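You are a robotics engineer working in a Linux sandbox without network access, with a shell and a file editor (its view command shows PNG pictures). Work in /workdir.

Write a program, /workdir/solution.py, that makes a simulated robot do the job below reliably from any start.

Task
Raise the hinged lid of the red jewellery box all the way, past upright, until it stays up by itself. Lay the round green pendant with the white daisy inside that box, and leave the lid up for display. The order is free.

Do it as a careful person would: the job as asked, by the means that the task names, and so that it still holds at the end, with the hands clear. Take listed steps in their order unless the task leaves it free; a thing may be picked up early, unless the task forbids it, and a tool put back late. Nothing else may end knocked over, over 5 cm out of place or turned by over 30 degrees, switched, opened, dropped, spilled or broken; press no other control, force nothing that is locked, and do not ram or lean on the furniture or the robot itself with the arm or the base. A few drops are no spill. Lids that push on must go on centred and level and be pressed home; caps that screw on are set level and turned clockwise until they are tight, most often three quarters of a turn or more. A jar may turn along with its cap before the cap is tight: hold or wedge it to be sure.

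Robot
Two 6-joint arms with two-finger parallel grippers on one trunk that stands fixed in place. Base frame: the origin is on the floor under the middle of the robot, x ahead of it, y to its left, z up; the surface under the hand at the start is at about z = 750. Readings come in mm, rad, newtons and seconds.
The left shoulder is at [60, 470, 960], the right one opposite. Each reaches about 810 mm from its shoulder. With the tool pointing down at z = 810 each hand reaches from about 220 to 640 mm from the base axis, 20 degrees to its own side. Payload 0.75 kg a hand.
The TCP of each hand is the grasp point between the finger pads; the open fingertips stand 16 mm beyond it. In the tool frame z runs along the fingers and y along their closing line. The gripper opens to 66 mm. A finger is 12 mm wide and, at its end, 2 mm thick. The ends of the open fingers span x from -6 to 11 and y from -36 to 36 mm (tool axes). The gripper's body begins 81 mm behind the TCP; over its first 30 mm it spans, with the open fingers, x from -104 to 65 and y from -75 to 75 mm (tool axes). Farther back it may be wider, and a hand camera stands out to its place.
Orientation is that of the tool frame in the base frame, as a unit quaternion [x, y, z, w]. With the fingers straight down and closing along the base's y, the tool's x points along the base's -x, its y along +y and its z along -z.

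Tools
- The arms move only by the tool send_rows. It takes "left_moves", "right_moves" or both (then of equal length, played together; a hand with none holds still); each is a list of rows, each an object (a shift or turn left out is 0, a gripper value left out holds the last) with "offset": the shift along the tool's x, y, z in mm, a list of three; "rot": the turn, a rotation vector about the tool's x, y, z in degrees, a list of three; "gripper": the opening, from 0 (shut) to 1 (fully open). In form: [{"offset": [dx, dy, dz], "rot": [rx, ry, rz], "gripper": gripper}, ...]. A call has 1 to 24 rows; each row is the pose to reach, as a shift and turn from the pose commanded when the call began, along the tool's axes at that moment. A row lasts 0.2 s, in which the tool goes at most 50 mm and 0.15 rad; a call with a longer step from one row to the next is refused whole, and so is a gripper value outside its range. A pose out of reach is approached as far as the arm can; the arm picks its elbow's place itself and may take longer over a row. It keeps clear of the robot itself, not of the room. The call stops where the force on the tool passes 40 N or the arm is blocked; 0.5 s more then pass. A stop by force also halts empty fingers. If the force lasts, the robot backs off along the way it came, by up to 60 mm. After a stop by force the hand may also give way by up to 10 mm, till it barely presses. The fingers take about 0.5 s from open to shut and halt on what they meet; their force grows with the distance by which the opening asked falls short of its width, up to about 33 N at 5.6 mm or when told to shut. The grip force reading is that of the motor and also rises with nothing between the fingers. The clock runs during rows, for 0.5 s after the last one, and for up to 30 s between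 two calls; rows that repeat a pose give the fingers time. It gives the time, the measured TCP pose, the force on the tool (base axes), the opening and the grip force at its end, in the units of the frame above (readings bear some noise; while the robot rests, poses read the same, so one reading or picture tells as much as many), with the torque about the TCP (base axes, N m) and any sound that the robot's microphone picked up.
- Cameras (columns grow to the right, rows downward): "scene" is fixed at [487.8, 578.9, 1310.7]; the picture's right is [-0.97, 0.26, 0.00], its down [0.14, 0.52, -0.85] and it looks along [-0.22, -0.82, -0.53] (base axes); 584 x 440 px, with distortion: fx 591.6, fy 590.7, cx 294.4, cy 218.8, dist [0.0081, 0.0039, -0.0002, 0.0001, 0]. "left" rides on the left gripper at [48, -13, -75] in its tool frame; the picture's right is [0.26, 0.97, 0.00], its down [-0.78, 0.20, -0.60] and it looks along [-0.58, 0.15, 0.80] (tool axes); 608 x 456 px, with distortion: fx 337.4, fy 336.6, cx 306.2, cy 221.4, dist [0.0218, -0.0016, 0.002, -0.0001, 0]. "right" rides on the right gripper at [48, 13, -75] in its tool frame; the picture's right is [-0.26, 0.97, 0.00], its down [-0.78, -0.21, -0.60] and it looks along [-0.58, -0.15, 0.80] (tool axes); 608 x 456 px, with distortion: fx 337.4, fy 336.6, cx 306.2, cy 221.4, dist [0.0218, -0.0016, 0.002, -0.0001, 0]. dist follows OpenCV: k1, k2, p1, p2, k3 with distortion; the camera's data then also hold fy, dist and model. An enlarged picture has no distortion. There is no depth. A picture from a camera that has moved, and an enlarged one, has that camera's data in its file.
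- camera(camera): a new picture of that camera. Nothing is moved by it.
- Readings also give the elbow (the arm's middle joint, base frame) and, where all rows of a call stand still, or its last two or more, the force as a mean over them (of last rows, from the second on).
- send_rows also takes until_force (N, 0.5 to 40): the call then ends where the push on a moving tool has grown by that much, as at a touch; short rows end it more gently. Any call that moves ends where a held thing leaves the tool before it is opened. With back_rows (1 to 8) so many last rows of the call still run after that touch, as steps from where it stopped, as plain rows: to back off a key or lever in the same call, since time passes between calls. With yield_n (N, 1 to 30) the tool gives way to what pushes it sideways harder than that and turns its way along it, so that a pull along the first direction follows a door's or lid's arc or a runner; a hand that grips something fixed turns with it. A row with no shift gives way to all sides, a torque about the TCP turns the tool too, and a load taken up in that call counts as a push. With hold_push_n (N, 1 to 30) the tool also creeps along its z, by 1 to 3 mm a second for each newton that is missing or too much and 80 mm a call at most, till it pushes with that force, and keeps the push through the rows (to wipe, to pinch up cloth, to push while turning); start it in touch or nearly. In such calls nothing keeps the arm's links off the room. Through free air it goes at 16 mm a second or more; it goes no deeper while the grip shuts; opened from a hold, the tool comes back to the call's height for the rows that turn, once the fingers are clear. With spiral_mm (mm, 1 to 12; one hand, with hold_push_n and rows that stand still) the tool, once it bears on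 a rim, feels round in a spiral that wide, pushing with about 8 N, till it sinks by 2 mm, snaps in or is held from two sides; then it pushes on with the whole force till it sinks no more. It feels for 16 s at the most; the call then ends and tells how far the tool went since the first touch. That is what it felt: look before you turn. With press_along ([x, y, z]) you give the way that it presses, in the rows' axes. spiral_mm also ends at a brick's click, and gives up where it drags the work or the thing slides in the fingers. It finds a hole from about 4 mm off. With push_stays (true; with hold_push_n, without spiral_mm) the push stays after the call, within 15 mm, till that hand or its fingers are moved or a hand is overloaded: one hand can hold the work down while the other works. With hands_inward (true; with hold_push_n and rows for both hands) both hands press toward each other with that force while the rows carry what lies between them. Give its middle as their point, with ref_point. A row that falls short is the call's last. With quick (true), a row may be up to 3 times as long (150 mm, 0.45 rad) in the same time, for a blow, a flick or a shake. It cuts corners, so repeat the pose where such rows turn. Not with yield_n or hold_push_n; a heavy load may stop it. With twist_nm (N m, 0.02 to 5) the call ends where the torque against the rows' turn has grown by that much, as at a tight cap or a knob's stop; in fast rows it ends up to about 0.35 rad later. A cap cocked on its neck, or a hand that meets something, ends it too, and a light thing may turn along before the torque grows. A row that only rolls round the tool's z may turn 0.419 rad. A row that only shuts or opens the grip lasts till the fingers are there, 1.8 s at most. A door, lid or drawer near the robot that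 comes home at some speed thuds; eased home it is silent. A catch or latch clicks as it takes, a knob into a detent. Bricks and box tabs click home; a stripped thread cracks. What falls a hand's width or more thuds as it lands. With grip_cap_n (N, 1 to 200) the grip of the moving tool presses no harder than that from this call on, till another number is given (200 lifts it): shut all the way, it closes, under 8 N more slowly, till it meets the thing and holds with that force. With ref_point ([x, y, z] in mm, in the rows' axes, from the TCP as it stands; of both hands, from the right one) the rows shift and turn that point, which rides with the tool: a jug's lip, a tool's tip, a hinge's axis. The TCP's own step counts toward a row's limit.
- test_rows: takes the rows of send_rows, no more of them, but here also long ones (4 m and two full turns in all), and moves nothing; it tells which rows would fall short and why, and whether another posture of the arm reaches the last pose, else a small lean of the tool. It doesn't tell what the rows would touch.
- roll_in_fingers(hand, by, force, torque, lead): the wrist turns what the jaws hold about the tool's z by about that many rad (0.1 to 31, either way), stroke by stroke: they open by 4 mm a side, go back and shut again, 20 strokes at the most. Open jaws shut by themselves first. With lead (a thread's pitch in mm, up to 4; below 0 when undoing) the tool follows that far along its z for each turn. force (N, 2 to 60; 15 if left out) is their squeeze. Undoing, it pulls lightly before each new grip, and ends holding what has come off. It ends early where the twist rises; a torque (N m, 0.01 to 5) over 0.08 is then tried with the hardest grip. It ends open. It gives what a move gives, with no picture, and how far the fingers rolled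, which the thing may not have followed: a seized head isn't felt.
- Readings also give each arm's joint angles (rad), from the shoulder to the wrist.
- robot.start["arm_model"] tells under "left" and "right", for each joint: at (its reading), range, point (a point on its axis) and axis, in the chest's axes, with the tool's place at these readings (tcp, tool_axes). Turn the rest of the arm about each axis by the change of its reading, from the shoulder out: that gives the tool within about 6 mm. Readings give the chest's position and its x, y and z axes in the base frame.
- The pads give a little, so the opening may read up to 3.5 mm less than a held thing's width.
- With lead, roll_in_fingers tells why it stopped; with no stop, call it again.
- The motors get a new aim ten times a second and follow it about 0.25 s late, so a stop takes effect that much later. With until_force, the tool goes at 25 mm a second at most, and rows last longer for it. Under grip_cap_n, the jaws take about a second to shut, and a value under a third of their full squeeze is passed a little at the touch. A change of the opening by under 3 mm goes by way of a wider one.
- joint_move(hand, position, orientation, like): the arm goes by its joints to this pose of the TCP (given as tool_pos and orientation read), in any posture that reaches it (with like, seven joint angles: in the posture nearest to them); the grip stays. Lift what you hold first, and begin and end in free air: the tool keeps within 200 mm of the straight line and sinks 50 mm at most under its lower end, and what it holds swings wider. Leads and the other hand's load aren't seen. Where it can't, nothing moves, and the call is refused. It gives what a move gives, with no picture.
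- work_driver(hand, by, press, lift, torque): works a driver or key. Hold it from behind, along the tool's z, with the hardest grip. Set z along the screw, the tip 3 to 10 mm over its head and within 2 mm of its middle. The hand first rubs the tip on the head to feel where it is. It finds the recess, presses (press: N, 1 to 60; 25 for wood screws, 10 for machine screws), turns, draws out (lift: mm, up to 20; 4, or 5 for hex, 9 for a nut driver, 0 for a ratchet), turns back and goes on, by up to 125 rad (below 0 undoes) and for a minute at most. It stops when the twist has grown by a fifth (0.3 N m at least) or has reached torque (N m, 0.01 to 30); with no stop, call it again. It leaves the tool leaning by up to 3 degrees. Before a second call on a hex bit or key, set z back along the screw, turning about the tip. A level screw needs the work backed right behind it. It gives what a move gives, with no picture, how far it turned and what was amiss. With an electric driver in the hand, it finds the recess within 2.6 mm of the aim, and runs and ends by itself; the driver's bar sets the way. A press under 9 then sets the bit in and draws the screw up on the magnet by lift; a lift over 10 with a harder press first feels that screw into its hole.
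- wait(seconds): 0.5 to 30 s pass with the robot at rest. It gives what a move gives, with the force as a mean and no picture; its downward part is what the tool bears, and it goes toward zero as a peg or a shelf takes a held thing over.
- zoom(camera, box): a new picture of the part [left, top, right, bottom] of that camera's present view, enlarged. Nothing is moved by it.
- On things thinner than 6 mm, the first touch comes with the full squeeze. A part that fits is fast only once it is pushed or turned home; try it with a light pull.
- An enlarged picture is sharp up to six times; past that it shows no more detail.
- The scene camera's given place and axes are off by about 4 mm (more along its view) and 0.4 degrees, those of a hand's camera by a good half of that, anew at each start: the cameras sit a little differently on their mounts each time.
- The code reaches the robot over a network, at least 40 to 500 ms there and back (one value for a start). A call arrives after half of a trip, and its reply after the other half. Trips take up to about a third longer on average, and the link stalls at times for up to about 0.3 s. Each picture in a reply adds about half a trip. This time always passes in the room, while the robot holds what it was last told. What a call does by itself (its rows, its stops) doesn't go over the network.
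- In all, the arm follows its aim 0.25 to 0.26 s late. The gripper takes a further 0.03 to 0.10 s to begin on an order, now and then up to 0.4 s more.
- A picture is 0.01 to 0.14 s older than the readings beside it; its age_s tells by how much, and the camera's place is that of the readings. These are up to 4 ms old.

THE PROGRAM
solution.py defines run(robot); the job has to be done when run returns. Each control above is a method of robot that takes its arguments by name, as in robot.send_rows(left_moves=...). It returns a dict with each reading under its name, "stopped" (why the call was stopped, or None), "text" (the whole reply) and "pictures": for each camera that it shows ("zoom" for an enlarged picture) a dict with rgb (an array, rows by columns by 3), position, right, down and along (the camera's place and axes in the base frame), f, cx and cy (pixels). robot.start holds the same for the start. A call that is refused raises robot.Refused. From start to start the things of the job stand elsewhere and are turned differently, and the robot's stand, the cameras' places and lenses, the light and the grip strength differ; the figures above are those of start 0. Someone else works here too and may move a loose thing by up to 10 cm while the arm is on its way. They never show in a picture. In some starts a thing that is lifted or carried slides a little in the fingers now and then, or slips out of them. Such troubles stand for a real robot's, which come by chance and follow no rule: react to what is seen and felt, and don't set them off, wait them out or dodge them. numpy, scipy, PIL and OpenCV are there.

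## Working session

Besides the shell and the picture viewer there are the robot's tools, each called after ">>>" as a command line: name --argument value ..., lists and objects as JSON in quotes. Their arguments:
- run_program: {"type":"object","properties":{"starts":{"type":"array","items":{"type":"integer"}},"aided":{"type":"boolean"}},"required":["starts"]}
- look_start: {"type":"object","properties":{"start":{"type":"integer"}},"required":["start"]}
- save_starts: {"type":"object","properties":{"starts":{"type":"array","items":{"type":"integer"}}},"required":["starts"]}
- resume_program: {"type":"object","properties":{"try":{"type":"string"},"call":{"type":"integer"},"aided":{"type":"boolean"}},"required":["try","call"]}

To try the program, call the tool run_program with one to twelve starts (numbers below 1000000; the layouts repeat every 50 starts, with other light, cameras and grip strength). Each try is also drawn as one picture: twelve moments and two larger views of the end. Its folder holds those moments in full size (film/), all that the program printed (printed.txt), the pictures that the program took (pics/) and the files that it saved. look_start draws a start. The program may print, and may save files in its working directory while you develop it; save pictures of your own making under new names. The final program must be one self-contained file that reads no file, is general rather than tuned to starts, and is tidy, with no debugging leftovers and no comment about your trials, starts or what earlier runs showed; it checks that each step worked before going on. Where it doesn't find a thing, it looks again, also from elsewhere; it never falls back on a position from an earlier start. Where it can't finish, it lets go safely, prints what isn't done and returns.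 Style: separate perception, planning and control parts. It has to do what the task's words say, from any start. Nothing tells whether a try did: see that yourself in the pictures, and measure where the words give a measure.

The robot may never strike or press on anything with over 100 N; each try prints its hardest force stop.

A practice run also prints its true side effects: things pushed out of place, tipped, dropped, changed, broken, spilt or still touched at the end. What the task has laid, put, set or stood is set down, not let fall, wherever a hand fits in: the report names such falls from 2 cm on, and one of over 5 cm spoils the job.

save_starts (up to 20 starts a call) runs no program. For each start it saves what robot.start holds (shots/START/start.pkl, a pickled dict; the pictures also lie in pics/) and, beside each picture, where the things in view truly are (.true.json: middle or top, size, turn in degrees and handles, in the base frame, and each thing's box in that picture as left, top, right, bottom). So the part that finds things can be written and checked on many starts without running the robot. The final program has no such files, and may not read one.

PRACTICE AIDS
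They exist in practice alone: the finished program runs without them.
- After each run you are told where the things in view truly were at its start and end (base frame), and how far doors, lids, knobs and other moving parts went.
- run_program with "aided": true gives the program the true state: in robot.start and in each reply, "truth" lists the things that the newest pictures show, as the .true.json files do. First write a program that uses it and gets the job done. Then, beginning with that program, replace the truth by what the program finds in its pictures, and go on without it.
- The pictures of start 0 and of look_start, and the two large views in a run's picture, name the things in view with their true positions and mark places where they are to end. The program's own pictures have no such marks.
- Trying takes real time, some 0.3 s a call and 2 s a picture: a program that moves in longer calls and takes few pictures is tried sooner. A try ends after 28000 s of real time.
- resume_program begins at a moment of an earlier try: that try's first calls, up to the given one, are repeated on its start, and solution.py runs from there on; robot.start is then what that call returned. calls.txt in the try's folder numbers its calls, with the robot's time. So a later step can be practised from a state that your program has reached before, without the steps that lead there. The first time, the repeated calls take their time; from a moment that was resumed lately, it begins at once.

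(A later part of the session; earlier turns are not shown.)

```bash
cd /workdir && ls runs | tail -15 && head -c 6000 runs/023_start177/trace.txt; ls runs/023_start177 | head -40; wc -l src/*
```

```text
022_start30
022_start4
022_start9
023_start152
023_start157
023_start161
023_start164
023_start171
023_start172
023_start177
023_start178
023_start179
023_start181
023_start183
023_start184
jump right [338.1 -94.3 983.4] [-0.6 -0.1 2.3 0.1 0.1 -0.0] 
follow right [281.3 -397.6 960.4] [-1.4 -2.4 -0.3 0.0 -0.1 0.2] 66.40 [10.0 5.1 5.1] 306.72
jump left [299.1 185.3 1084.8] [-0.2 -0.1 -0.3 0.1 0.3 0.0] 
follow left [320.1 193.2 855.5] [-0.3 1.1 -0.5 0.1 -0.1 -0.1] 65.80 [1.8 -3.3 6.1] 354.71
look 0 left 9.70 [319.8 193.5 855.4]
box 0.80 0.64 0.01 0.75 -0.28 0 [-0.2 -0.1 -0.1 0.4 -0.0 1.2 390.4 120.4 0.4 749.4] [-0.0 0.0 0.1 0.0 -0.0 0.0]
box 0.80 0.64 0.01 0.39 -2.47 0 [-0.1 -0.0 -0.0 -0.1 -0.4 0.1 389.3 118.5 -1.4 750.1] [-0.0 0.0 -0.0 -0.0 -0.0 0.0]
FAIL the box is not where it was
follow left [321.0 193.3 874.8] [-1.2 0.2 0.6 0.0 -0.0 0.1] 65.80 [-1.0 1.9 -9.9] 361.55
follow left [293.2 276.8 919.5] [-0.4 2.0 0.5 -0.0 0.5 0.2] 65.80 [10.6 -8.8 -1.8] 317.22
look 1 left 14.30 [293.0 276.9 918.9]
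follow left [319.3 192.5 852.9] [1.0 1.9 2.1 0.0 0.1 0.1] 65.80 [-7.1 9.6 0.6] 353.72
look 2 left 18.20 [319.6 192.8 852.5]
box 0.80 0.63 0.01 0.78 -0.17 0 [-0.2 -0.1 -0.1 0.2 0.1 1.3 390.9 120.9 0.1 749.2] [-0.0 0.0 0.1 0.0 -0.0 0.0]
box 0.80 0.64 0.01 0.53 -4.60 0 [-0.1 -0.0 -0.0 -0.1 -0.3 0.1 389.3 119.3 -1.6 750.0] [-0.0 0.0 0.0 -0.0 -0.0 0.0]
FAIL the box is not where it was
follow left [320.2 192.1 871.9] [-0.5 0.7 0.6 0.1 0.1 0.3] 65.80 [-1.8 0.9 -10.2] 359.84
follow left [293.2 277.9 920.8] [-1.0 -0.4 -0.8 0.1 -0.0 0.0] 65.80 [11.4 -7.1 -0.8] 318.50
look 3 left 22.80 [293.4 277.8 920.6]
follow left [317.5 197.3 856.2] [2.7 -2.8 -1.2 -0.3 -0.1 -0.0] 65.80 [-8.1 9.8 1.8] 351.51
look 4 left 26.80 [317.6 197.2 856.2]
box 0.80 0.60 0.01 0.76 -0.18 0 [-0.2 -0.1 -0.1 0.1 -0.0 1.3 390.8 120.7 0.2 749.4] [-0.0 0.0 0.1 0.0 -0.0 0.0]
box 0.80 0.61 0.01 0.44 -2.95 0 [-0.1 -0.0 -0.0 -0.3 -0.4 0.1 389.5 118.9 -1.7 750.1] [-0.0 0.0 -0.0 -0.0 -0.0 0.0]
FAIL the box is not where it was
follow left [318.1 197.1 878.1] [-0.5 0.1 -1.9 0.2 0.2 0.2] 65.80 [0.5 1.1 -10.5] 358.14
follow left [291.1 281.9 921.8] [-1.4 0.5 -1.8 0.1 0.0 -0.1] 65.80 [10.8 -7.9 -0.5] 315.41
look 5 left 31.50 [291.2 281.5 921.9]
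follow left [322.6 197.2 853.3] [-2.3 -2.8 1.7 -0.2 0.2 -0.1] 65.80 [-7.3 9.2 1.6] 353.23
look 6 left 35.50 [322.5 197.2 853.0]
box 0.80 0.61 0.01 0.70 -0.18 0 [-0.2 -0.1 -0.1 0.2 -0.1 1.2 390.7 120.6 0.2 749.5] [-0.0 0.0 0.1 0.0 -0.0 0.0]
box 0.80 0.63 0.01 0.40 -2.28 0 [-0.1 -0.0 -0.0 -0.2 -0.4 0.1 389.6 119.0 -1.6 750.1] [-0.0 0.0 -0.0 -0.0 -0.0 0.0]
FAIL the box is not where it was
follow left [322.2 197.7 872.6] [0.4 -0.5 0.3 0.1 0.0 0.2] 65.80 [-1.9 0.9 -9.0] 358.38
follow left [293.4 280.5 920.5] [-0.3 2.4 -0.5 -0.1 0.3 -0.0] 65.80 [9.8 -8.4 -0.9] 316.44
look 7 left 40.00 [293.2 280.2 920.0]
follow left [317.4 193.3 854.0] [2.9 1.1 1.0 0.0 -0.0 0.1] 65.80 [-7.6 8.9 2.0] 352.49
look 8 left 44.10 [317.4 193.5 853.9]
box 0.83 0.63 0.01 0.74 -0.19 0 [-0.2 -0.1 -0.1 0.2 -0.1 1.3 391.0 120.6 0.2 749.4] [-0.0 0.0 0.1 0.0 -0.0 0.0]
box 0.83 0.64 0.01 0.44 -2.66 0 [-0.1 -0.0 -0.0 -0.2 -0.4 0.1 389.9 118.8 -1.6 750.1] [-0.0 0.0 -0.0 -0.0 -0.0 0.0]
FAIL the box is not where it was
follow left [317.4 193.9 873.7] [0.0 -0.4 0.2 0.1 0.1 0.1] 65.80 [0.3 1.8 -11.0] 357.65
follow left [289.8 278.0 918.7] [-0.1 1.5 1.3 0.2 0.3 -0.1] 65.80 [10.9 -9.1 -0.7] 314.11
look 9 left 48.70 [289.6 278.1 918.6]
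follow left [321.3 191.3 854.4] [-0.9 3.0 0.6 0.0 0.2 0.2] 65.80 [-8.4 9.8 1.8] 355.93
look 10 left 52.60 [321.7 191.7 854.3]
box 0.77 0.57 0.01 0.70 -0.15 0 [-0.2 -0.1 -0.1 0.0 -0.1 1.1 391.3 120.4 0.0 749.5] [-0.0 0.0 0.1 0.0 -0.0 0.0]
box 0.77 0.57 0.01 0.46 -2.20 0 [-0.0 -0.0 -0.0 -0.4 -0.5 0.0 390.6 118.8 -1.7 750.2] [-0.0 0.0 -0.0 -0.0 -0.0 0.0]
FAIL the box is not where it was
follow left [322.0 190.6 874.5] [-0.4 1.0 -0.2 0.2 0.1 0.1] 65.80 [-0.3 1.2 -8.8] 362.28
follow left [292.5 275.2 921.3] [1.5 1.0 -1.3 0.1 0.0 0.1] 65.80 [10.4 -8.5 0.3] 319.53
look 11 left 56.50 [292.3 275.1 921.3]
follow left [321.5 192.7 854.1] [-1.1 1.7 0.9 -0.0 0.3 0.1] 65.80 [-6.8 8.0 3.0] 354.95
look 12 left 60.50 [321.3 193.1 853.8]
box 0.80 0.58 0.01 0.76 -0.17 0 [-0.2 -0.1 -0.1 0.3 0.1 1.2 390.8 120.7 0.2 749.3] [-0.0 0.0 0.1 0.0 -0.0 0.0]
box 0.80 0.60 0.01 0.46 -3.71 0 [-0.1 -0.0 -0.0 -0.2 -0.2 0.1 389.3 119.2 -1.6 750.0] [0.0 0.0 0.0 -0.0 -0.0 0.0]
FAIL the box is not where it was
follow left [321.8 192.0 873.7] [-0.5 1.0 0.1 0.1 -0.0 0.2] 65.80 [-0.3 1.0 -9.6] 361.55
follow left [295.0 276.3 919.7] [-1.5 1.1 0.3 0.1 -0.2 -0.0] 65.80 [11.1 -7.9 -1.3] 320.31
look 13 left 65.20 [295.4 276.2 919.9]
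follow left [320.8 193.8 853.7] [-0.6 0.7 1.3 -0.2 0.0 0.1] 65.80 [-7.6 9.6 1.2] 354.71
look 14 left 69.20 [320.4 194.4 852.9]
box 0.78 0.56 0.01 0.77 -0.19 0 [-0.2 -0.1 -0.1 0.1 0.1 1.3 390.6 121.4 0.2 749.3] [-0.0 0.0 0.1 0.0 -0.0 0.0]
box 0.78 0.57 0.01 0.48 -3.72 0 [-0.0 -0.0 -0.0 -0.5 -0.2 0.0 389.1 120.2 -1.9 750.0] [-0.0 0.0 0.0 0.0 -0.0 0.0]
FAIL the box is not where it was
follow left [319.7 193.6 871.9] [0.7 0.8 1.0 0.1 0.1 -0.0] 65.80 [0.8 0.1 -9.9] 359.36
follow left [290.1 278.5 921.2] [1.4 0.5 -1.2 -0.0 0.0 -0.1] 65.80 [10.3 -8.3 -1.4] 316.44
look 15 left 72.90 [289.9 278.9 920.9]
follow left [321.5 194.0 852.9] [-1.1 0.2 2.1 0.1 0.1 0.0] 65.80 [-7.8 9.4 1.9] 353.72
look 16 left 76.80 [321.3 194.3 852.1]
box 0.80 0.57 0.01 0.73 -0.16 0 [-0.2 -0.1 -0.1 0.1 0.0 1.2 391.0 120.9 0.0 749.4] [-0.0 0.0 0.1 0.0 -0.0 0.0]
box 0.80 0.58 0.01 0.43 -3.04 0 [-0.0 -0.0 -0.0 -0.4 -0.3 0.0 389.8 119.5 -1.8 750.0] [-0.0 0.0 -0.0 -0.0 -0.0 0.0]
FAIL the box is not where it was
follow left [321.8 193.6 871.9] [-0.5 0.7 0.2 0.1 0.1 0.0] 65.80 [-1.5 1.6 -9.4] 359.84
follow left [294.3 279.6 921.3] [-1.0 -0.7 -1.3 0.0 0.1 -0.0] 65.80 [10.8 -6.0 -1.4] 318.50
look 17 left 81.50 [294.4 279.8 921.3]
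follow left [321.1 195.1 852.7] [-0.8 -0.7 2.3 -0.1 0.1 0.1] 65.80 [-8.0 10.8 0.7] 353.23
look 18 left 85.30 [321.7 195.1 853.2]
box 0.81 0.61 0.01 0.74 -0.18 0 [-0.2 -0.1 -0.1 0.3 -0.0 1.3 390.7 120.6 0.3 749.4] [-0.0 0.0 0.1 0.0 -0.0 0.0]
box 0.81 0.62 0.01 0.39 -2.40 0 [-0.1 -0.0 -0.0 -0.1 -0.4 0.1 389.5 118.9 -1.5 750.0] [-0.0 0.0 -0.0 -0.0 -0calls.txt
film
film.png
lag.pkl
look00.pkl
look01.pkl
look02.pkl
look03.pkl
look04.pkl
look05.pkl
look06.pkl
look07.pkl
look08.pkl
look09.pkl
look10.pkl
look11.pkl
look12.pkl
look13.pkl
look14.pkl
look15.pkl
look16.pkl
look17.pkl
look18.pkl
look19.pkl
look20.pkl
look21.pkl
look22.pkl
look23.pkl
look24.pkl
look25.pkl
look26.pkl
look27.pkl
look28.pkl
look29.pkl
look30.pkl
look31.pkl
look32.pkl
look33.pkl
look34.pkl
look35.pkl
  136 src/a_head.py
  289 src/b2_find.py
  246 src/b_see.py
   59 src/c_kin.py
  377 src/d_plan.py
  177 src/e_arm.py
  412 src/f_job.py
 1696 total
```

```bash
cd /workdir && cat src/a_head.py src/b_see.py
```

```text
"""Open the red jewellery box and lay the green daisy pendant inside it.

The scene camera says roughly where the box and the pendant are. Each hand
then measures its own true pose from their outlines in its camera, pinches the
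lid's brass tab and swings it over, and carries the pendant by its rim.

Units are mm and degrees; joint angles are in rad. A pose is a 4 x 4 matrix.
"""
from collections import namedtuple
from contextlib import suppress
from functools import lru_cache, partial
from itertools import product

import cv2
import numpy as np
from scipy.optimize import least_squares
from scipy.spatial.transform import Rotation

# --------------------------------------------------------------------------
# Shapes and geometry
# --------------------------------------------------------------------------

TABLE_Z = 750.0
SIDE = {"left": 1, "right": -1}
BASE_PLATE = ((-200, -620, 760), (180, 620, 835))

# Box frame: origin under its middle, x from the tab to the hinge, z up.
BODY = ((-50, -55, 0), (50, 55, 34))
LID = ((-50, -55, 34), (50, 55, 42))
TAB = ((-61.5, -12, 36), (-50, 12, 39))
HINGE = np.array([51.0, 0.0, 34.0])
INSIDE_HALF = np.array([42.0, 47.0])
FLOOR_HEIGHT = 5.0
RIM_HEIGHT = 34.0
EDGE_RADIUS = 1.5
LID_STOP = 105.0

PENDANT_RADIUS = 24.0
PENDANT_THICKNESS = 3.0

# Tool frame: the middle between the ends of the fingers.
FINGERTIP = np.array([3.3, 0.0, 16.0])
FINGERTIP_HALF_WIDTH = 6.0
FULL_GAP = 66.0
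HAND_CAMERA = np.array([48.0, 0.0, -75.0])

UP = np.array([0.0, 0.0, 1.0])

inverse = np.linalg.inv


class Failure(Exception):
    """A step that cannot be completed."""


def first(options):
    """The first option that is something, or None."""
    return next(filter(None, options), None)


def pose(rotation, position):
    matrix = np.eye(4)
    matrix[:3, :3] = rotation
    matrix[:3, 3] = position
    return matrix


def turn(vector):
    """Rotation matrix of a rotation vector in degrees."""
    return cv2.Rodrigues(np.radians(np.asarray(vector, float)))[0]


def turn_vector(rotation):
    return Rotation.from_matrix(rotation).as_rotvec(degrees=True)


def apply(transform, points):
    return np.asarray(points, float) @ transform[:3, :3].T + transform[:3, 3]


def shifted(transform, shift):
    return pose(transform[:3, :3], transform[:3, 3] + shift)


def at_height(transform, z):
    return shifted(transform, [0, 0, z - transform[2, 3]])


def nudged(transform, change):
    """The pose shifted by change[:3] and turned in place by change[3:]."""
    return pose(turn(change[3:]) @ transform[:3, :3], transform[:3, 3] + change[:3])


def difference(goal, start):
    """The change that nudges start onto goal."""
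    return np.r_[goal[:3, 3] - start[:3, 3], turn_vector(goal[:3, :3] @ start[:3, :3].T)]


def unit(vectors):
    return vectors / (np.linalg.norm(vectors, axis=-1, keepdims=True) + 1e-12)


def circle(radius):
    angles = np.radians(np.arange(0, 360, 15))
    return radius * np.column_stack([np.cos(angles), np.sin(angles), 0 * angles])


def corners(block, inset=0.0):
    low, high = np.add(block[0], inset), np.subtract(block[1], inset)
    return np.array(np.meshgrid(*zip(low, high))).reshape(3, -1).T


def box_pose(x, y, yaw, z=TABLE_Z):
    return pose(turn([0, 0, yaw]), [x, y, z])


def yaw_of(box):
    return np.degrees(np.arctan2(box[1, 0], box[0, 0]))


def tilt_of(normal):
    return np.degrees(np.arctan2(np.hypot(*normal[:2]), normal[2]))


def ground_height(box, point):
    """The height above the table of the surface under a point: the box's floor, or none."""
    inside = (np.abs(apply(inverse(box), point)[:2]) < INSIDE_HALF).all()
    return FLOOR_HEIGHT if inside else 0.0


def lid_pose(angle):
    """Takes points of the shut lid to their place at this angle (box frame)."""
    rotation = turn([0, angle, 0])
    return pose(rotation, HINGE - rotation @ HINGE)


# --------------------------------------------------------------------------
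# Perception
# --------------------------------------------------------------------------

class View:
    """A picture with its camera model; the camera frame is right, down, along."""

    def __init__(self, picture):
        self.rgb = cv2.GaussianBlur(np.asarray(picture["rgb"], np.float32), (0, 0), 0.8)
        axes = np.column_stack([picture[name] for name in ("right", "down", "along")])
        self.pose = pose(Rotation.from_matrix(axes).as_matrix(), picture["position"])
        self.f = picture["f"]
        self.matrix = np.array([[self.f, 0, picture["cx"]],
                                [0, picture.get("fy", self.f), picture["cy"]],
                                [0, 0, 1.0]])
        self.distortion = np.array(picture.get("dist", np.zeros(5)), float)
        self.hidden = np.zeros(self.rgb.shape[:2], bool)

    def rays(self, pixels):
        """Unit rays through pixels, in the camera frame."""
        pixels = np.asarray(pixels, float).reshape(-1, 1, 2)
        if not len(pixels):
            return np.zeros((0, 3))
        flat = cv2.undistortPoints(pixels, self.matrix, self.distortion).reshape(-1, 2)
        return unit(np.column_stack([flat, np.ones(len(flat))]))

    def pixels(self, points, camera):
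        """Pixels of points, given in the same frame as the camera's pose. Far
        outside the picture, where the lens model fails, it is not applied."""
        seen = apply(inverse(camera), points).reshape(-1, 3)
        seen[:, 2] = np.maximum(seen[:, 2], 1.0)
        beyond = np.maximum(np.linalg.norm(seen[:, :2], axis=1) / (1.5 * seen[:, 2]), 1.0)
        seen[:, 2] *= beyond
        pixels = cv2.projectPoints(seen, np.zeros(3), np.zeros(3), self.matrix, self.distortion)[0]
        return self.matrix[:2, 2] + (pixels[:, 0] - self.matrix[:2, 2]) * beyond[:, None]

    def region(self, points, camera, grow=0):
        """Mask of the pixels that the hull of these points covers."""
        mask = np.zeros(self.hidden.shape, np.uint8)
        if apply(inverse(camera), points)[:, 2].mean() > 0:
            hull = cv2.convexHull(np.rint(self.pixels(points, camera)).astype(np.int32))
            cv2.fillConvexPoly(mask, hull, 1)
        return grown(mask, grow)


def on_level(camera, rays, height):
    """Where camera rays meet a level plane."""
    directions = rays @ camera[:3, :3].T
    reach = (height - camera[2, 3]) / np.minimum(directions[:, 2:], -1e-3)
    return camera[:3, 3] + reach * directions


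def grown(mask, pixels):
    disc = cv2.getStructuringElement(cv2.MORPH_ELLIPSE, (2 * pixels + 1,) * 2)
    return cv2.dilate(mask.astype(np.uint8), disc) > 0


def pixels_of(mask):
    return np.column_stack(np.nonzero(mask)[::-1])


def centroid(mask):
    return pixels_of(mask).mean(0)


def share(mask, region):
    """The share of a region that a mask covers; next to none of a tiny region."""
    return (mask & region).sum() / (region.sum() + 20)


def hull_of(mask):
    hull = cv2.convexHull(pixels_of(mask))
    return cv2.fillConvexPoly(np.zeros(mask.shape, np.uint8), hull, 1) > 0


def blobs(mask, least_area):
    """Connected parts of a mask, the largest first."""
    count, labels, stats, _ = cv2.connectedComponentsWithStats(mask.astype(np.uint8))
    order = sorted(range(1, count), key=lambda i: -stats[i, cv2.CC_STAT_AREA])
    return [labels == i for i in order if stats[i, cv2.CC_STAT_AREA] >= least_area]


def crimson(view):
    """Mask of the box's colour, and a channel in which its edges stand out."""
    r, g, b = view.rgb.transpose(2, 0, 1)
    channel = r + b - 2 * g
    mask = (channel > 5 + 0.08 * (r + g + b)) & (g - b < 0.2 * (r - g)) & (r - b > 0.1 * (r - g))
    return mask & ~view.hidden, channel


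def brass(view):
    r, g, b = view.rgb.transpose(2, 0, 1)
    channel = g - b
    mask = (channel > np.minimum(6 + 0.27 * g, 45)) & (np.abs(r - g) < 0.8 * channel)
    return mask & ~view.hidden, channel


def green(view):
    r, g, b = view.rgb.transpose(2, 0, 1)
    channel = g - (r + b) / 2
    mask = (channel > 5 + 0.1 * g) & (g - r > 0.08 * g) & (g - b > 0.08 * g)
    return mask & ~view.hidden, channel


def bare_wood(view, contrast):
    r, g, b = view.rgb.transpose(2, 0, 1)
    channel = g - b
    warmth = channel / (g + 5)
    mask = ((channel > contrast + 1.5 * np.median(channel[~view.hidden]))
            & (warmth > 0.07 + np.median(warmth[~view.hidden]))
            & (r > g) & (r - g < 1.3 * channel))
    return grown(~grown(~mask, 2), 2) & ~view.hidden, channel


def profiles(image, points, normals, steps):
    """The image sampled along each point's normal."""
    where = (points[:, None] + normals[:, None] * steps[:, None]).astype(np.float32)
    return cv2.remap(image, where[..., 0], where[..., 1], cv2.INTER_LINEAR,
                     borderMode=cv2.BORDER_REPLICATE)


def steepest(points, normals, steps, slope):
    """The points moved along their normals to where the slope peaks."""
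    weight = np.maximum(slope, 0) ** 4 + 1e-12
    return points + normals * ((weight * steps).sum(1) / weight.sum(1))[:, None]


def outline(view, mask, channel, skip=None, count=300):
    """Rays to the sharp, unhidden parts of a mask's outer edge."""
    blocked = grown(view.hidden, 3) if skip is None else grown(view.hidden, 3) | skip
    blocked[:4] = blocked[-4:] = blocked[:, :4] = blocked[:, -4:] = True
    steps = np.arange(-4, 4.1, 0.5)
    found = [np.zeros((0, 2))]
    for contour in cv2.findContours(mask.astype(np.uint8), cv2.RETR_EXTERNAL,
                                    cv2.CHAIN_APPROX_NONE)[0]:
        points = contour[:, 0]
        if len(points) < 20:
            continue
        along = np.roll(points, -4, 0) - np.roll(points, 4, 0)
        normals = unit(np.column_stack([-along[:, 1], along[:, 0]]))
        values = profiles(channel, points, normals, steps)
        slope = -np.gradient(values, 0.5, axis=1)
        sharp = slope.max(1) > np.maximum(2.5, 0.1 * values.max(1))
        keep = sharp & ~blocked[points[:, 1], points[:, 0]]
        found.append(steepest(points, normals, steps, slope)[keep])
    found = np.vstack(found)
    return view.rays(found[::max(1, len(found) // count)])


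def outside_block(block, to_camera, rays, radius):
    """The angle by which each ray passes outside a block with rounded edges."""
    points = apply(to_camera, corners(block, radius))
    flat = points[:, :2] / np.maximum(points[:, 2:], 1.0)
    starts = points[cv2.convexHull(flat.astype(np.float32), returnPoints=False).ravel()]
    ends = np.roll(starts, -1, 0)
    along = unit(ends - starts)
    foot = starts - along * (starts * along).sum(1, keepdims=True)
    planes = unit(np.cross(ends, starts)) - radius * foot / (foot ** 2).sum(1, keepdims=True)
    return (rays @ planes.T).max(1)


def softened(errors, scale):
    """Residuals whose squares follow a Cauchy loss."""
    return np.sign(errors) * scale * np.sqrt(np.log1p((errors / scale) ** 2))


class BoxOutline:
    """The edges of the box and of its tab in one picture."""

    def __init__(self, view, blob):
        self.view = view
        self.brass, self.brass_channel = brass(view)
        self.edge = outline(view, blob, crimson(view)[1], grown(self.brass | green(view)[0], 4))
        self.tab_edge = np.zeros((0, 3))

    def find_tab(self, camera, box, angle):
        """Adopts the brass patch that lies where this pose puts the tab."""
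        self.tab_edge = np.zeros((0, 3))
        expected = self.view.region(apply(box @ lid_pose(angle), corners(TAB, -3)), camera)
        for patch in blobs(self.brass, 0.1 * expected.sum() + 10):
            if (patch & expected).sum() > 0.6 * patch.sum():
                self.tab_edge = outline(self.view, patch, self.brass_channel, count=60)
                return

    def errors(self, camera, box, angle):
        """How far, in pixels, each edge point lies from the model's outline."""
        body = inverse(camera) @ box
        lid = body @ lid_pose(angle)
        red = np.minimum(outside_block(BODY, body, self.edge, EDGE_RADIUS),
                         outside_block(LID, lid, self.edge, EDGE_RADIUS))
        return self.view.f * np.r_[red, outside_block(TAB, lid, self.tab_edge, 0.8)]


def finger_edges(view, mount):
    """Tool-frame points on the open fingers' outline, their pixels and normals."""
    points, pixels, normals = [], [], []
    for side in (-1, 1):
        for start, end, count in (((-2.3, 33.5, 14), (-17.4, 37.5, -29), 25),
                                  ((6.3, 33.3, 16), (-0.1, 33.3, 16), 10),
                                  ((14.2, 46.7, -12), (8.7, 36.3, 14), 25)):
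            points.append(np.linspace(start, end, count) * [1, side, 1])
            pixels.append(view.pixels(points[-1], mount))
            along = unit(pixels[-1][-1] - pixels[-1][0])
            normals.append(np.tile([-side * along[1], side * along[0]], (count, 1)))
    return np.vstack(points), np.vstack(pixels), np.vstack(normals)


def finger_hull(gap, side):
    """Corners of one finger in the tool frame."""
    shape = np.array([[-1.6, 0, 16], [8.3, 0, 16], [-1.6, 2.4, 16], [8.3, 2.4, 16],
                      [-25, 6.4, -49], [32, 6.4, -49], [-16, 28, -49], [22.5, 28, -49]])
    return (shape + [0, gap / 2, 0]) * [1, side, 1]


def measure_mount(view, nominal):
    """A hand camera's pose in the tool frame, from the outline of the open
    fingers, and how well that outline showed (0 to 1)."""
    image = cv2.GaussianBlur(np.log(view.rgb + 20), (0, 0), 1.2)
    slope_x, slope_y = cv2.Sobel(image, -1, 1, 0) / 8, cv2.Sobel(image, -1, 0, 1) / 8
    points, pixels, normals = finger_edges(view, nominal)
    seen = apply(inverse(nominal), points)
    shifts = np.mgrid[-7:7.1:0.5, -7:7.1:0.5, -13.5:14:1.5].reshape(3, -1).T
    moved = seen - shifts[:, None]
    where = pixels + view.f * (moved[..., :2] / moved[..., 2:] - seen[:, :2] / seen[:, 2:])
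    where = np.rint(where).astype(int).clip(0, np.array(image.shape[1::-1]) - 1)
    u, v = where[..., 0], where[..., 1]
    slope = (slope_x[v, u] * normals[:, :1] + slope_y[v, u] * normals[:, 1:]).max(2)
    scores = np.tanh(slope / 0.06).mean(1)

    def mount(change):
        return nominal @ pose(turn(change[3:]), change[:3])

    def residuals(change, edge, across):
        errors = ((finger_edges(view, mount(change))[1] - edge) * across).sum(1)
        return np.r_[softened(errors, 0.7), change / [3, 3, 6, 0.15, 0.15, 0.3]]

    change = np.r_[shifts[scores.argmax()], 0, 0, 0]
    for width in (4, 2.5):
        _, pixels, normals = finger_edges(view, mount(change))
        steps = np.arange(-width, width + 0.1, 0.5)
        values = profiles(np.sqrt(view.rgb + 10), pixels, normals, steps)
        edge = steepest(pixels, normals, steps, np.linalg.norm(np.gradient(values, axis=1), axis=2))
        change = least_squares(residuals, change, args=(edge, normals)).x
    return mount(change), scores.max()
```

```bash
cd /workdir && cat src/b2_find.py src/c_kin.py
```

```text
BoxSight = namedtuple("BoxSight", "pose angle agreement")
Disc = namedtuple("Disc", "middle normal painted")


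def lid_region(view, camera, box, angle):
    return view.region(apply(box @ lid_pose(angle), corners(LID)), camera)


def box_region(view, camera, box, angle, grow=0):
    body = view.region(apply(box, corners(BODY)), camera)
    return grown(body | lid_region(view, camera, box, angle), grow)


def fit_box(view, camera, blob):
    """The box that best explains a crimson patch, seen from a known pose, or None."""
    seen = BoxOutline(view, blob)
    ray = view.rays(centroid(blob))
    per_mm = view.f / np.linalg.norm(on_level(camera, ray, TABLE_Z + 30)[0] - camera[:3, 3])
    if len(seen.edge) < 60 or not 4000 < blob.sum() / per_mm ** 2 < 80000:
        return None

    def residuals(x, scale):
        errors = seen.errors(camera, box_pose(*x[:4]), x[4]) / per_mm
        beyond = x[4] - np.clip(x[4], 0, LID_STOP)
        return np.r_[softened(errors, scale), (x[3] - TABLE_Z) / 2, 10 * beyond]

    best = None
    for angle, middle in ((0, [0, 0, 25]), (50, [10, 0, 45]), (100, [30, 0, 45])):
        x, y, _ = on_level(camera, ray, TABLE_Z + middle[2])[0] - middle
        for yaw in (0, -35, 35):
            fit = least_squares(residuals, [x, y, yaw, TABLE_Z, angle], args=(5,), max_nfev=30).x
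            seen.find_tab(camera, box_pose(*fit[:4]), fit[4])
            fit = least_squares(residuals, fit, args=(1.5,), max_nfev=30).x
            box = box_pose(*fit[:4])
            region = box_region(view, camera, box, fit[4]) & ~view.hidden
            close = np.abs(seen.errors(camera, box, fit[4])) < max(1.5 * per_mm, 1.5)
            agreement = close.mean() * (region & blob).sum() / (region | blob).sum()
            if agreement > (0.5 if best is None else best.agreement):
                foot = on_level(camera, unit(apply(inverse(camera), [box[:3, 3]])), TABLE_Z)[0]
                best = BoxSight(pose(box[:3, :3], foot), fit[4], agreement)
    return best


def find_box(view, camera):
    """The box, shut or open, anywhere in a picture; or None."""
    mask = crimson(view)[0]
    sights = [fit_box(view, camera, blob & mask) for blob in blobs(grown(mask, 2), 400)[:3]]
    return max(filter(None, sights), key=lambda sight: sight.agreement, default=None)


class PendantOutline:
    """The rim of the pendant's upper face, and the daisy's heart, in one picture."""

    def __init__(self, view, face, channel, heart, painted=True):
        self.view = view
        self.painted = painted
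        self.edge = outline(view, face, channel)
        self.heart = view.rays(heart)

    def middle(self, camera, height=PENDANT_THICKNESS):
        """Where the heart is, if it is this high above the table."""
        return on_level(camera, self.heart, TABLE_Z + height)[0]

    def errors(self, camera, middle, normal=UP):
        """How far, in pixels, each rim point lies from the rim of this disc."""
        middle, normal = apply(inverse(camera), middle), normal @ camera[:3, :3]
        facing = self.edge @ normal
        spokes = self.edge * (middle @ normal / facing)[:, None] - middle
        tangents = np.cross(normal, unit(spokes))
        shortening = np.abs(facing) / np.linalg.norm(np.cross(tangents, self.edge), axis=1)
        off = np.linalg.norm(spokes, axis=1) - PENDANT_RADIUS
        return off * shortening * self.view.f / np.linalg.norm(middle)

    def fit(self, camera):
        """The disc that explains the outline, level if that will do; or None.
        Of the two slants that give one outline, the heart tells the true one."""
        def normal(x):
            return turn([*x[3:], 0]) @ UP if len(x) > 3 else UP

        def residuals(x, scale):
            return softened(self.errors(camera, x[:3], normal(x)), scale)

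        if len(self.edge) < 60:
            return None
        best, best_score = None, 0.45
        level = [(PENDANT_THICKNESS,), (RIM_HEIGHT + PENDANT_THICKNESS,)]
        leaning = [(22, 50, 0), (22, -50, 0), (22, 0, 50), (22, 0, -50)]
        for height, *tilt in level + leaning if self.painted else level:
            x = np.r_[self.middle(camera, height), tilt]
            for scale in (4, 1):
                x = least_squares(residuals, x, args=(scale,), method="lm", max_nfev=200).x
            ray = unit(apply(inverse(camera), x[:3]))
            off_heart = self.view.f * np.linalg.norm(self.heart - ray)
            score = (np.mean(np.abs(self.errors(camera, x[:3], normal(x))) < 1)
                     - 0.2 * np.tanh(off_heart / 4) - 0.05 * bool(tilt))
            if score > best_score and -12 < x[2] - TABLE_Z < 55 and normal(x)[2] > -0.1:
                best, best_score = Disc(x[:3], normal(x), self.painted), score
        self.score = best_score  #DEV
        return best


def pendant_sized(view, camera, mask):
    """The hulls of those patches of a mask that are about as wide as the pendant."""
    for blob in blobs(~grown(~grown(mask, 2), 2), 25):
        rays = view.rays(cv2.convexHull(pixels_of(blob)))
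        angle = np.linalg.norm(rays[:, None] - rays, axis=2).max()
        places = [on_level(camera, view.rays(centroid(blob)), TABLE_Z + z) for z in (0, RIM_HEIGHT)]
        on_table, on_rim = angle * np.linalg.norm(np.vstack(places) - camera[:3, 3], axis=1)
        if on_table > 1.5 * PENDANT_RADIUS and on_rim < 2.5 * PENDANT_RADIUS:
            yield hull_of(blob)


def find_daisy(view, camera):
    """The green disc with a ring of white petals, anywhere in a picture; or None."""
    mask, channel = green(view)
    yellow = brass(view)[0]
    darkest = view.rgb.min(2)
    pale = darkest > 0.7 * view.rgb.max(2)
    best, best_likeness = None, 1.25
    for face in pendant_sized(view, camera, mask):
        white = pixels_of(face & pale & (darkest > 1.2 * np.median(darkest[face & mask])))
        border = face & grown(~face, 1 + int(np.sqrt(face.sum()) / 25))
        shape = inverse(4 * np.cov(pixels_of(face).T) + 0.1 * np.eye(2))
        for heart in blobs(yellow & face, 0.015 * face.sum()) + [face]:
            spokes = white - centroid(heart)
            radii = np.sqrt((spokes @ shape * spokes).sum(1))
            petals = np.sum((radii > 0.3) & (radii < 0.6)) / (face.sum() * (0.6 ** 2 - 0.3 ** 2))
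            likeness = petals + mask[border].mean() + 0.05 * (heart.sum() < 0.1 * face.sum())
            if likeness > best_likeness:
                best, best_likeness = PendantOutline(view, face, channel, centroid(heart)), likeness
    return best


def find_back(view, camera, near):
    """A bare wooden disc of the pendant's size around a place, or None."""
    for contrast in (20, 10, 3):
        mask, channel = bare_wood(view, contrast)
        for face in pendant_sized(view, camera, mask):
            seen = PendantOutline(view, face, channel, centroid(face), painted=False)
            if (mask[face].mean() > 0.8 and np.linalg.norm(seen.middle(camera) - near) < 180
                    and seen.fit(camera)):
                return seen
    return None


def find_pendant(view, camera, dropped_at):
    """The pendant's outline, or None. Once dropped, it may show its back."""
    seen = find_daisy(view, camera)
    return seen if seen or dropped_at is None else find_back(view, camera, dropped_at)


def find_clutter(view, camera, middle):
    """Points of the table around middle that bright or coloured things cover."""
    grid = np.stack(np.mgrid[-240:241:4, -240:241:4, 0:1], -1)[:, :, 0] + middle
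    where = view.pixels(grid, camera).reshape(*grid.shape[:2], 2).astype(np.float32)
    shown = cv2.remap(np.uint8(~view.hidden), where, None, cv2.INTER_NEAREST) > 0
    colour = cv2.remap(view.rgb, where, None, cv2.INTER_LINEAR)
    colour[~shown] = np.median(colour[shown], axis=0)
    odd = np.log((colour + 15) / (cv2.medianBlur(np.uint8(colour), 35) + 15.0))
    return grid[shown & ((odd.mean(2) > 0.55) | (np.ptp(odd, axis=2) > 0.3))]


class HandEye:
    """Learns from one hand's pictures where that hand truly is.

    The state holds the offsets of the six joint readings (degrees), the box's
    x, y and yaw, and the table's height. What these leave unexplained in the
    newest picture is kept as a small local correction.
    """

    LOCAL_SPREAD = np.array([0.8, 0.8, 1.0, 0.25, 0.25, 0.25])

    def __init__(self, kinematics, mount):
        self.kinematics = kinematics
        self.mount = mount
        self.state = np.r_[np.zeros(9), TABLE_Z]
        self.covariance = np.diag([1.2, 0.5, 0.7, 2.5, 1.8, 2.5, 7, 7, 0.7, 3]) ** 2
        self.local = np.zeros(6)

    @property
    def box(self):
        return box_pose(*self.state[6:])

    @property
    def table(self):
        return self.state[9]

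    def expect_box(self, box, spread=(7, 7, 0.7)):
        """Forgets where the box was, and takes this pose as a first guess."""
        self.state[6:9] = *box[:2, 3], yaw_of(box)
        self.covariance[6:9] = self.covariance[:, 6:9] = 0
        self.covariance[6:9, 6:9] = np.diag(spread) ** 2

    def tool(self, joints):
        return nudged(self.kinematics.forward(joints + np.radians(self.state[:6])), self.local)

    def camera(self, joints):
        return self.tool(joints) @ self.mount

    def joints_for(self, tool, seed):
        """The joint readings at which the hand truly has this pose, or None."""
        offsets = np.radians(self.state[:6])
        joints = self.kinematics.solve(nudged(tool, -self.local), seed + offsets)
        return None if joints is None else joints - offsets

    def _unpack(self, x, joints):
        state = self.state + np.linalg.cholesky(self.covariance) @ x[:10]
        tool = self.kinematics.forward(joints + np.radians(state[:6]))
        return nudged(tool, x[10:16] * self.LOCAL_SPREAD) @ self.mount, state, x[16:]

    def _fit(self, x, joints, errors, scale):
        """One robust fit. Each unknown in x counts in its own standard deviations."""
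        def residuals(x):
            pixels = softened(errors(*self._unpack(x, joints)), scale)
            return np.r_[pixels * 7 / np.sqrt(len(pixels) * scale), x]

        return least_squares(residuals, x, method="lm", max_nfev=600)

    def _adopt(self, fit, joints):
        root = np.linalg.cholesky(self.covariance)
        self.state = self._unpack(fit.x, joints)[1]
        self.local = fit.x[10:16] * self.LOCAL_SPREAD
        self.covariance = root @ inverse(fit.jac.T @ fit.jac)[:10, :10] @ root.T
        self.covariance += np.diag([0.05] * 6 + [1, 1, 0.3, 0.1]) ** 2

    def see_box(self, view, joints, angle, angle_spread):
        """Fits the box, with its lid near this angle. None if the picture disagrees."""
        mask = crimson(view)[0]
        expected = box_region(view, self.camera(joints), self.box, angle, 15)
        parts = [blob for blob in blobs(mask, 0.01 * expected.sum() + 50)
                 if (blob & expected).sum() > 0.4 * blob.sum()]
        if not parts:
            return None
        patch = np.any(parts, axis=0)
        seen = BoxOutline(view, patch)
        if len(seen.edge) < 100:
            return None

        def model(camera, state, extra):
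            return camera, box_pose(*state[6:]), angle + angle_spread * extra[0]

        def errors(*unknowns):
            return seen.errors(*model(*unknowns))

        x = np.zeros(17)
        for scale in (12, 3):
            x = self._fit(x, joints, errors, scale).x
        seen.find_tab(*model(*self._unpack(x, joints)))
        fit = self._fit(x, joints, errors, 1)
        camera, box, lid = model(*self._unpack(fit.x, joints))
        agreement = np.mean(np.abs(seen.errors(camera, box, lid)) < 2)
        lid_shows = share(hull_of(patch), lid_region(view, camera, box, lid) & ~view.hidden)
        lid_is_higher = share(mask, lid_region(view, camera, box, LID_STOP) & ~view.hidden
                              & ~box_region(view, camera, box, lid, 8))
        trace("box", agreement, lid_shows, lid_is_higher, np.linalg.norm(fit.x), lid, len(seen.tab_edge), self._unpack(fit.x, joints)[1], fit.x[10:16] * self.LOCAL_SPREAD)
        plausible = (np.linalg.norm(fit.x) < 6 and np.linalg.norm(fit.x[6:9]) < 3
                     and -4 < lid < LID_STOP + 5)
        if agreement < 0.7 or lid_shows < 0.7 or lid_is_higher > 0.6 or not plausible:
            return None
        self._adopt(fit, joints)
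        return BoxSight(box, lid, agreement)

    def see_pendant(self, view, joints, dropped_at):
        """The pendant's upper face, or None. One that lies flat also gauges the hand."""
        seen = find_pendant(view, self.camera(joints), dropped_at)
        disc = seen and seen.fit(self.camera(joints))
        if not disc:
            return None
        trace("disc", disc.middle, apply(inverse(self.box), disc.middle), 100 * disc.normal, seen.score)
        top = ground_height(self.box, disc.middle) + PENDANT_THICKNESS
        if tilt_of(disc.normal) > 8 or disc.middle[2] > self.table + top + 8:
            return disc

        def model(camera, state, extra):
            return camera, np.r_[disc.middle[:2] + 40 * extra, state[9] + top]

        def errors(*unknowns):
            return seen.errors(*model(*unknowns))

        fit = self._fit(self._fit(np.zeros(18), joints, errors, 4).x, joints, errors, 1)
        camera, middle = model(*self._unpack(fit.x, joints))
        agreement = np.mean(np.abs(seen.errors(camera, middle)) < 2)
        trace("pendant", agreement, np.linalg.norm(fit.x), middle, self._unpack(fit.x, joints)[1], fit.x[10:16] * self.LOCAL_SPREAD)
        if agreement < 0.5 or np.linalg.norm(fit.x) > 7:
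            return None
        self._adopt(fit, joints)
        return Disc(middle, UP, disc.painted)


# --------------------------------------------------------------------------
# Planning
# --------------------------------------------------------------------------

class Kinematics:
    """One arm's six moving joints."""

    JOINTS = [0, 1, 3, 4, 5, 6]
    POSTURE = (0.8, 0.3, 1.3, 0.0, 1.55, 0.8)  # elbow up, fingers down

    def __init__(self, start, hand):
        model = start["arm_model"][hand]
        chest = pose(np.transpose(start["chest axes"]), start["chest position"])
        self.rest = np.array(model["at"])[self.JOINTS]
        self.limits = np.array(model["range"])[self.JOINTS]
        self.points = apply(chest, model["point"])[self.JOINTS]
        self.axes = unit(np.array(model["axis"])[self.JOINTS] @ chest[:3, :3].T)
        tool = chest @ pose(np.transpose(model["tool_axes"]), model["tcp"])
        self.tool = pose(Rotation.from_matrix(tool[:3, :3]).as_matrix(), tool[:3, 3])
        self.shoulder = self.points[1]
        self.wrist_in_tool = apply(inverse(self.tool), self.points[4])

    def chain(self, joints):
        """The tool's pose, and each joint's axis and place."""
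        link, axes, places = np.eye(4), [], []
        for axis, point, angle in zip(self.axes, self.points, joints - self.rest):
            axes.append(link[:3, :3] @ axis)
            places.append(apply(link, point))
            rotation = cv2.Rodrigues(axis * angle)[0]
            link = link @ pose(rotation, point - rotation @ point)
        return link @ self.tool, np.array(axes), np.array(places)

    def forward(self, joints):
        return self.chain(joints)[0]

    def solve(self, goal, seed=POSTURE):
        """The joint angles near the seed that reach a pose, or None."""
        joints = np.array(seed, float)
        for _ in range(40):
            tool, axes, places = self.chain(joints)
            error = difference(goal, tool)
            if np.abs(error).max() < 0.01:
                inside = (joints > self.limits[:, 0] + 0.1) & (joints < self.limits[:, 1] - 0.1)
                return joints if inside.all() else None
            jacobian = np.vstack([np.cross(axes, tool[:3, 3] - places).T, np.degrees(axes).T])
            step = np.linalg.solve(jacobian.T @ jacobian + np.eye(6), jacobian.T @ error)
            joints += step * min(1.0, 0.3 / np.abs(step).max())
        return None

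    def stretch(self, tool):
        """The distance from shoulder to wrist with the tool at this pose."""
        return np.linalg.norm(apply(tool, self.wrist_in_tool) - self.shoulder)

    def drawn_in(self, tool, stretch):
        """The pose shifted towards the shoulder, if need be, to keep within a stretch."""
        inward = unit(self.shoulder - apply(tool, self.wrist_in_tool))
        return shifted(tool, max(self.stretch(tool) - stretch, 0) * inward)
```

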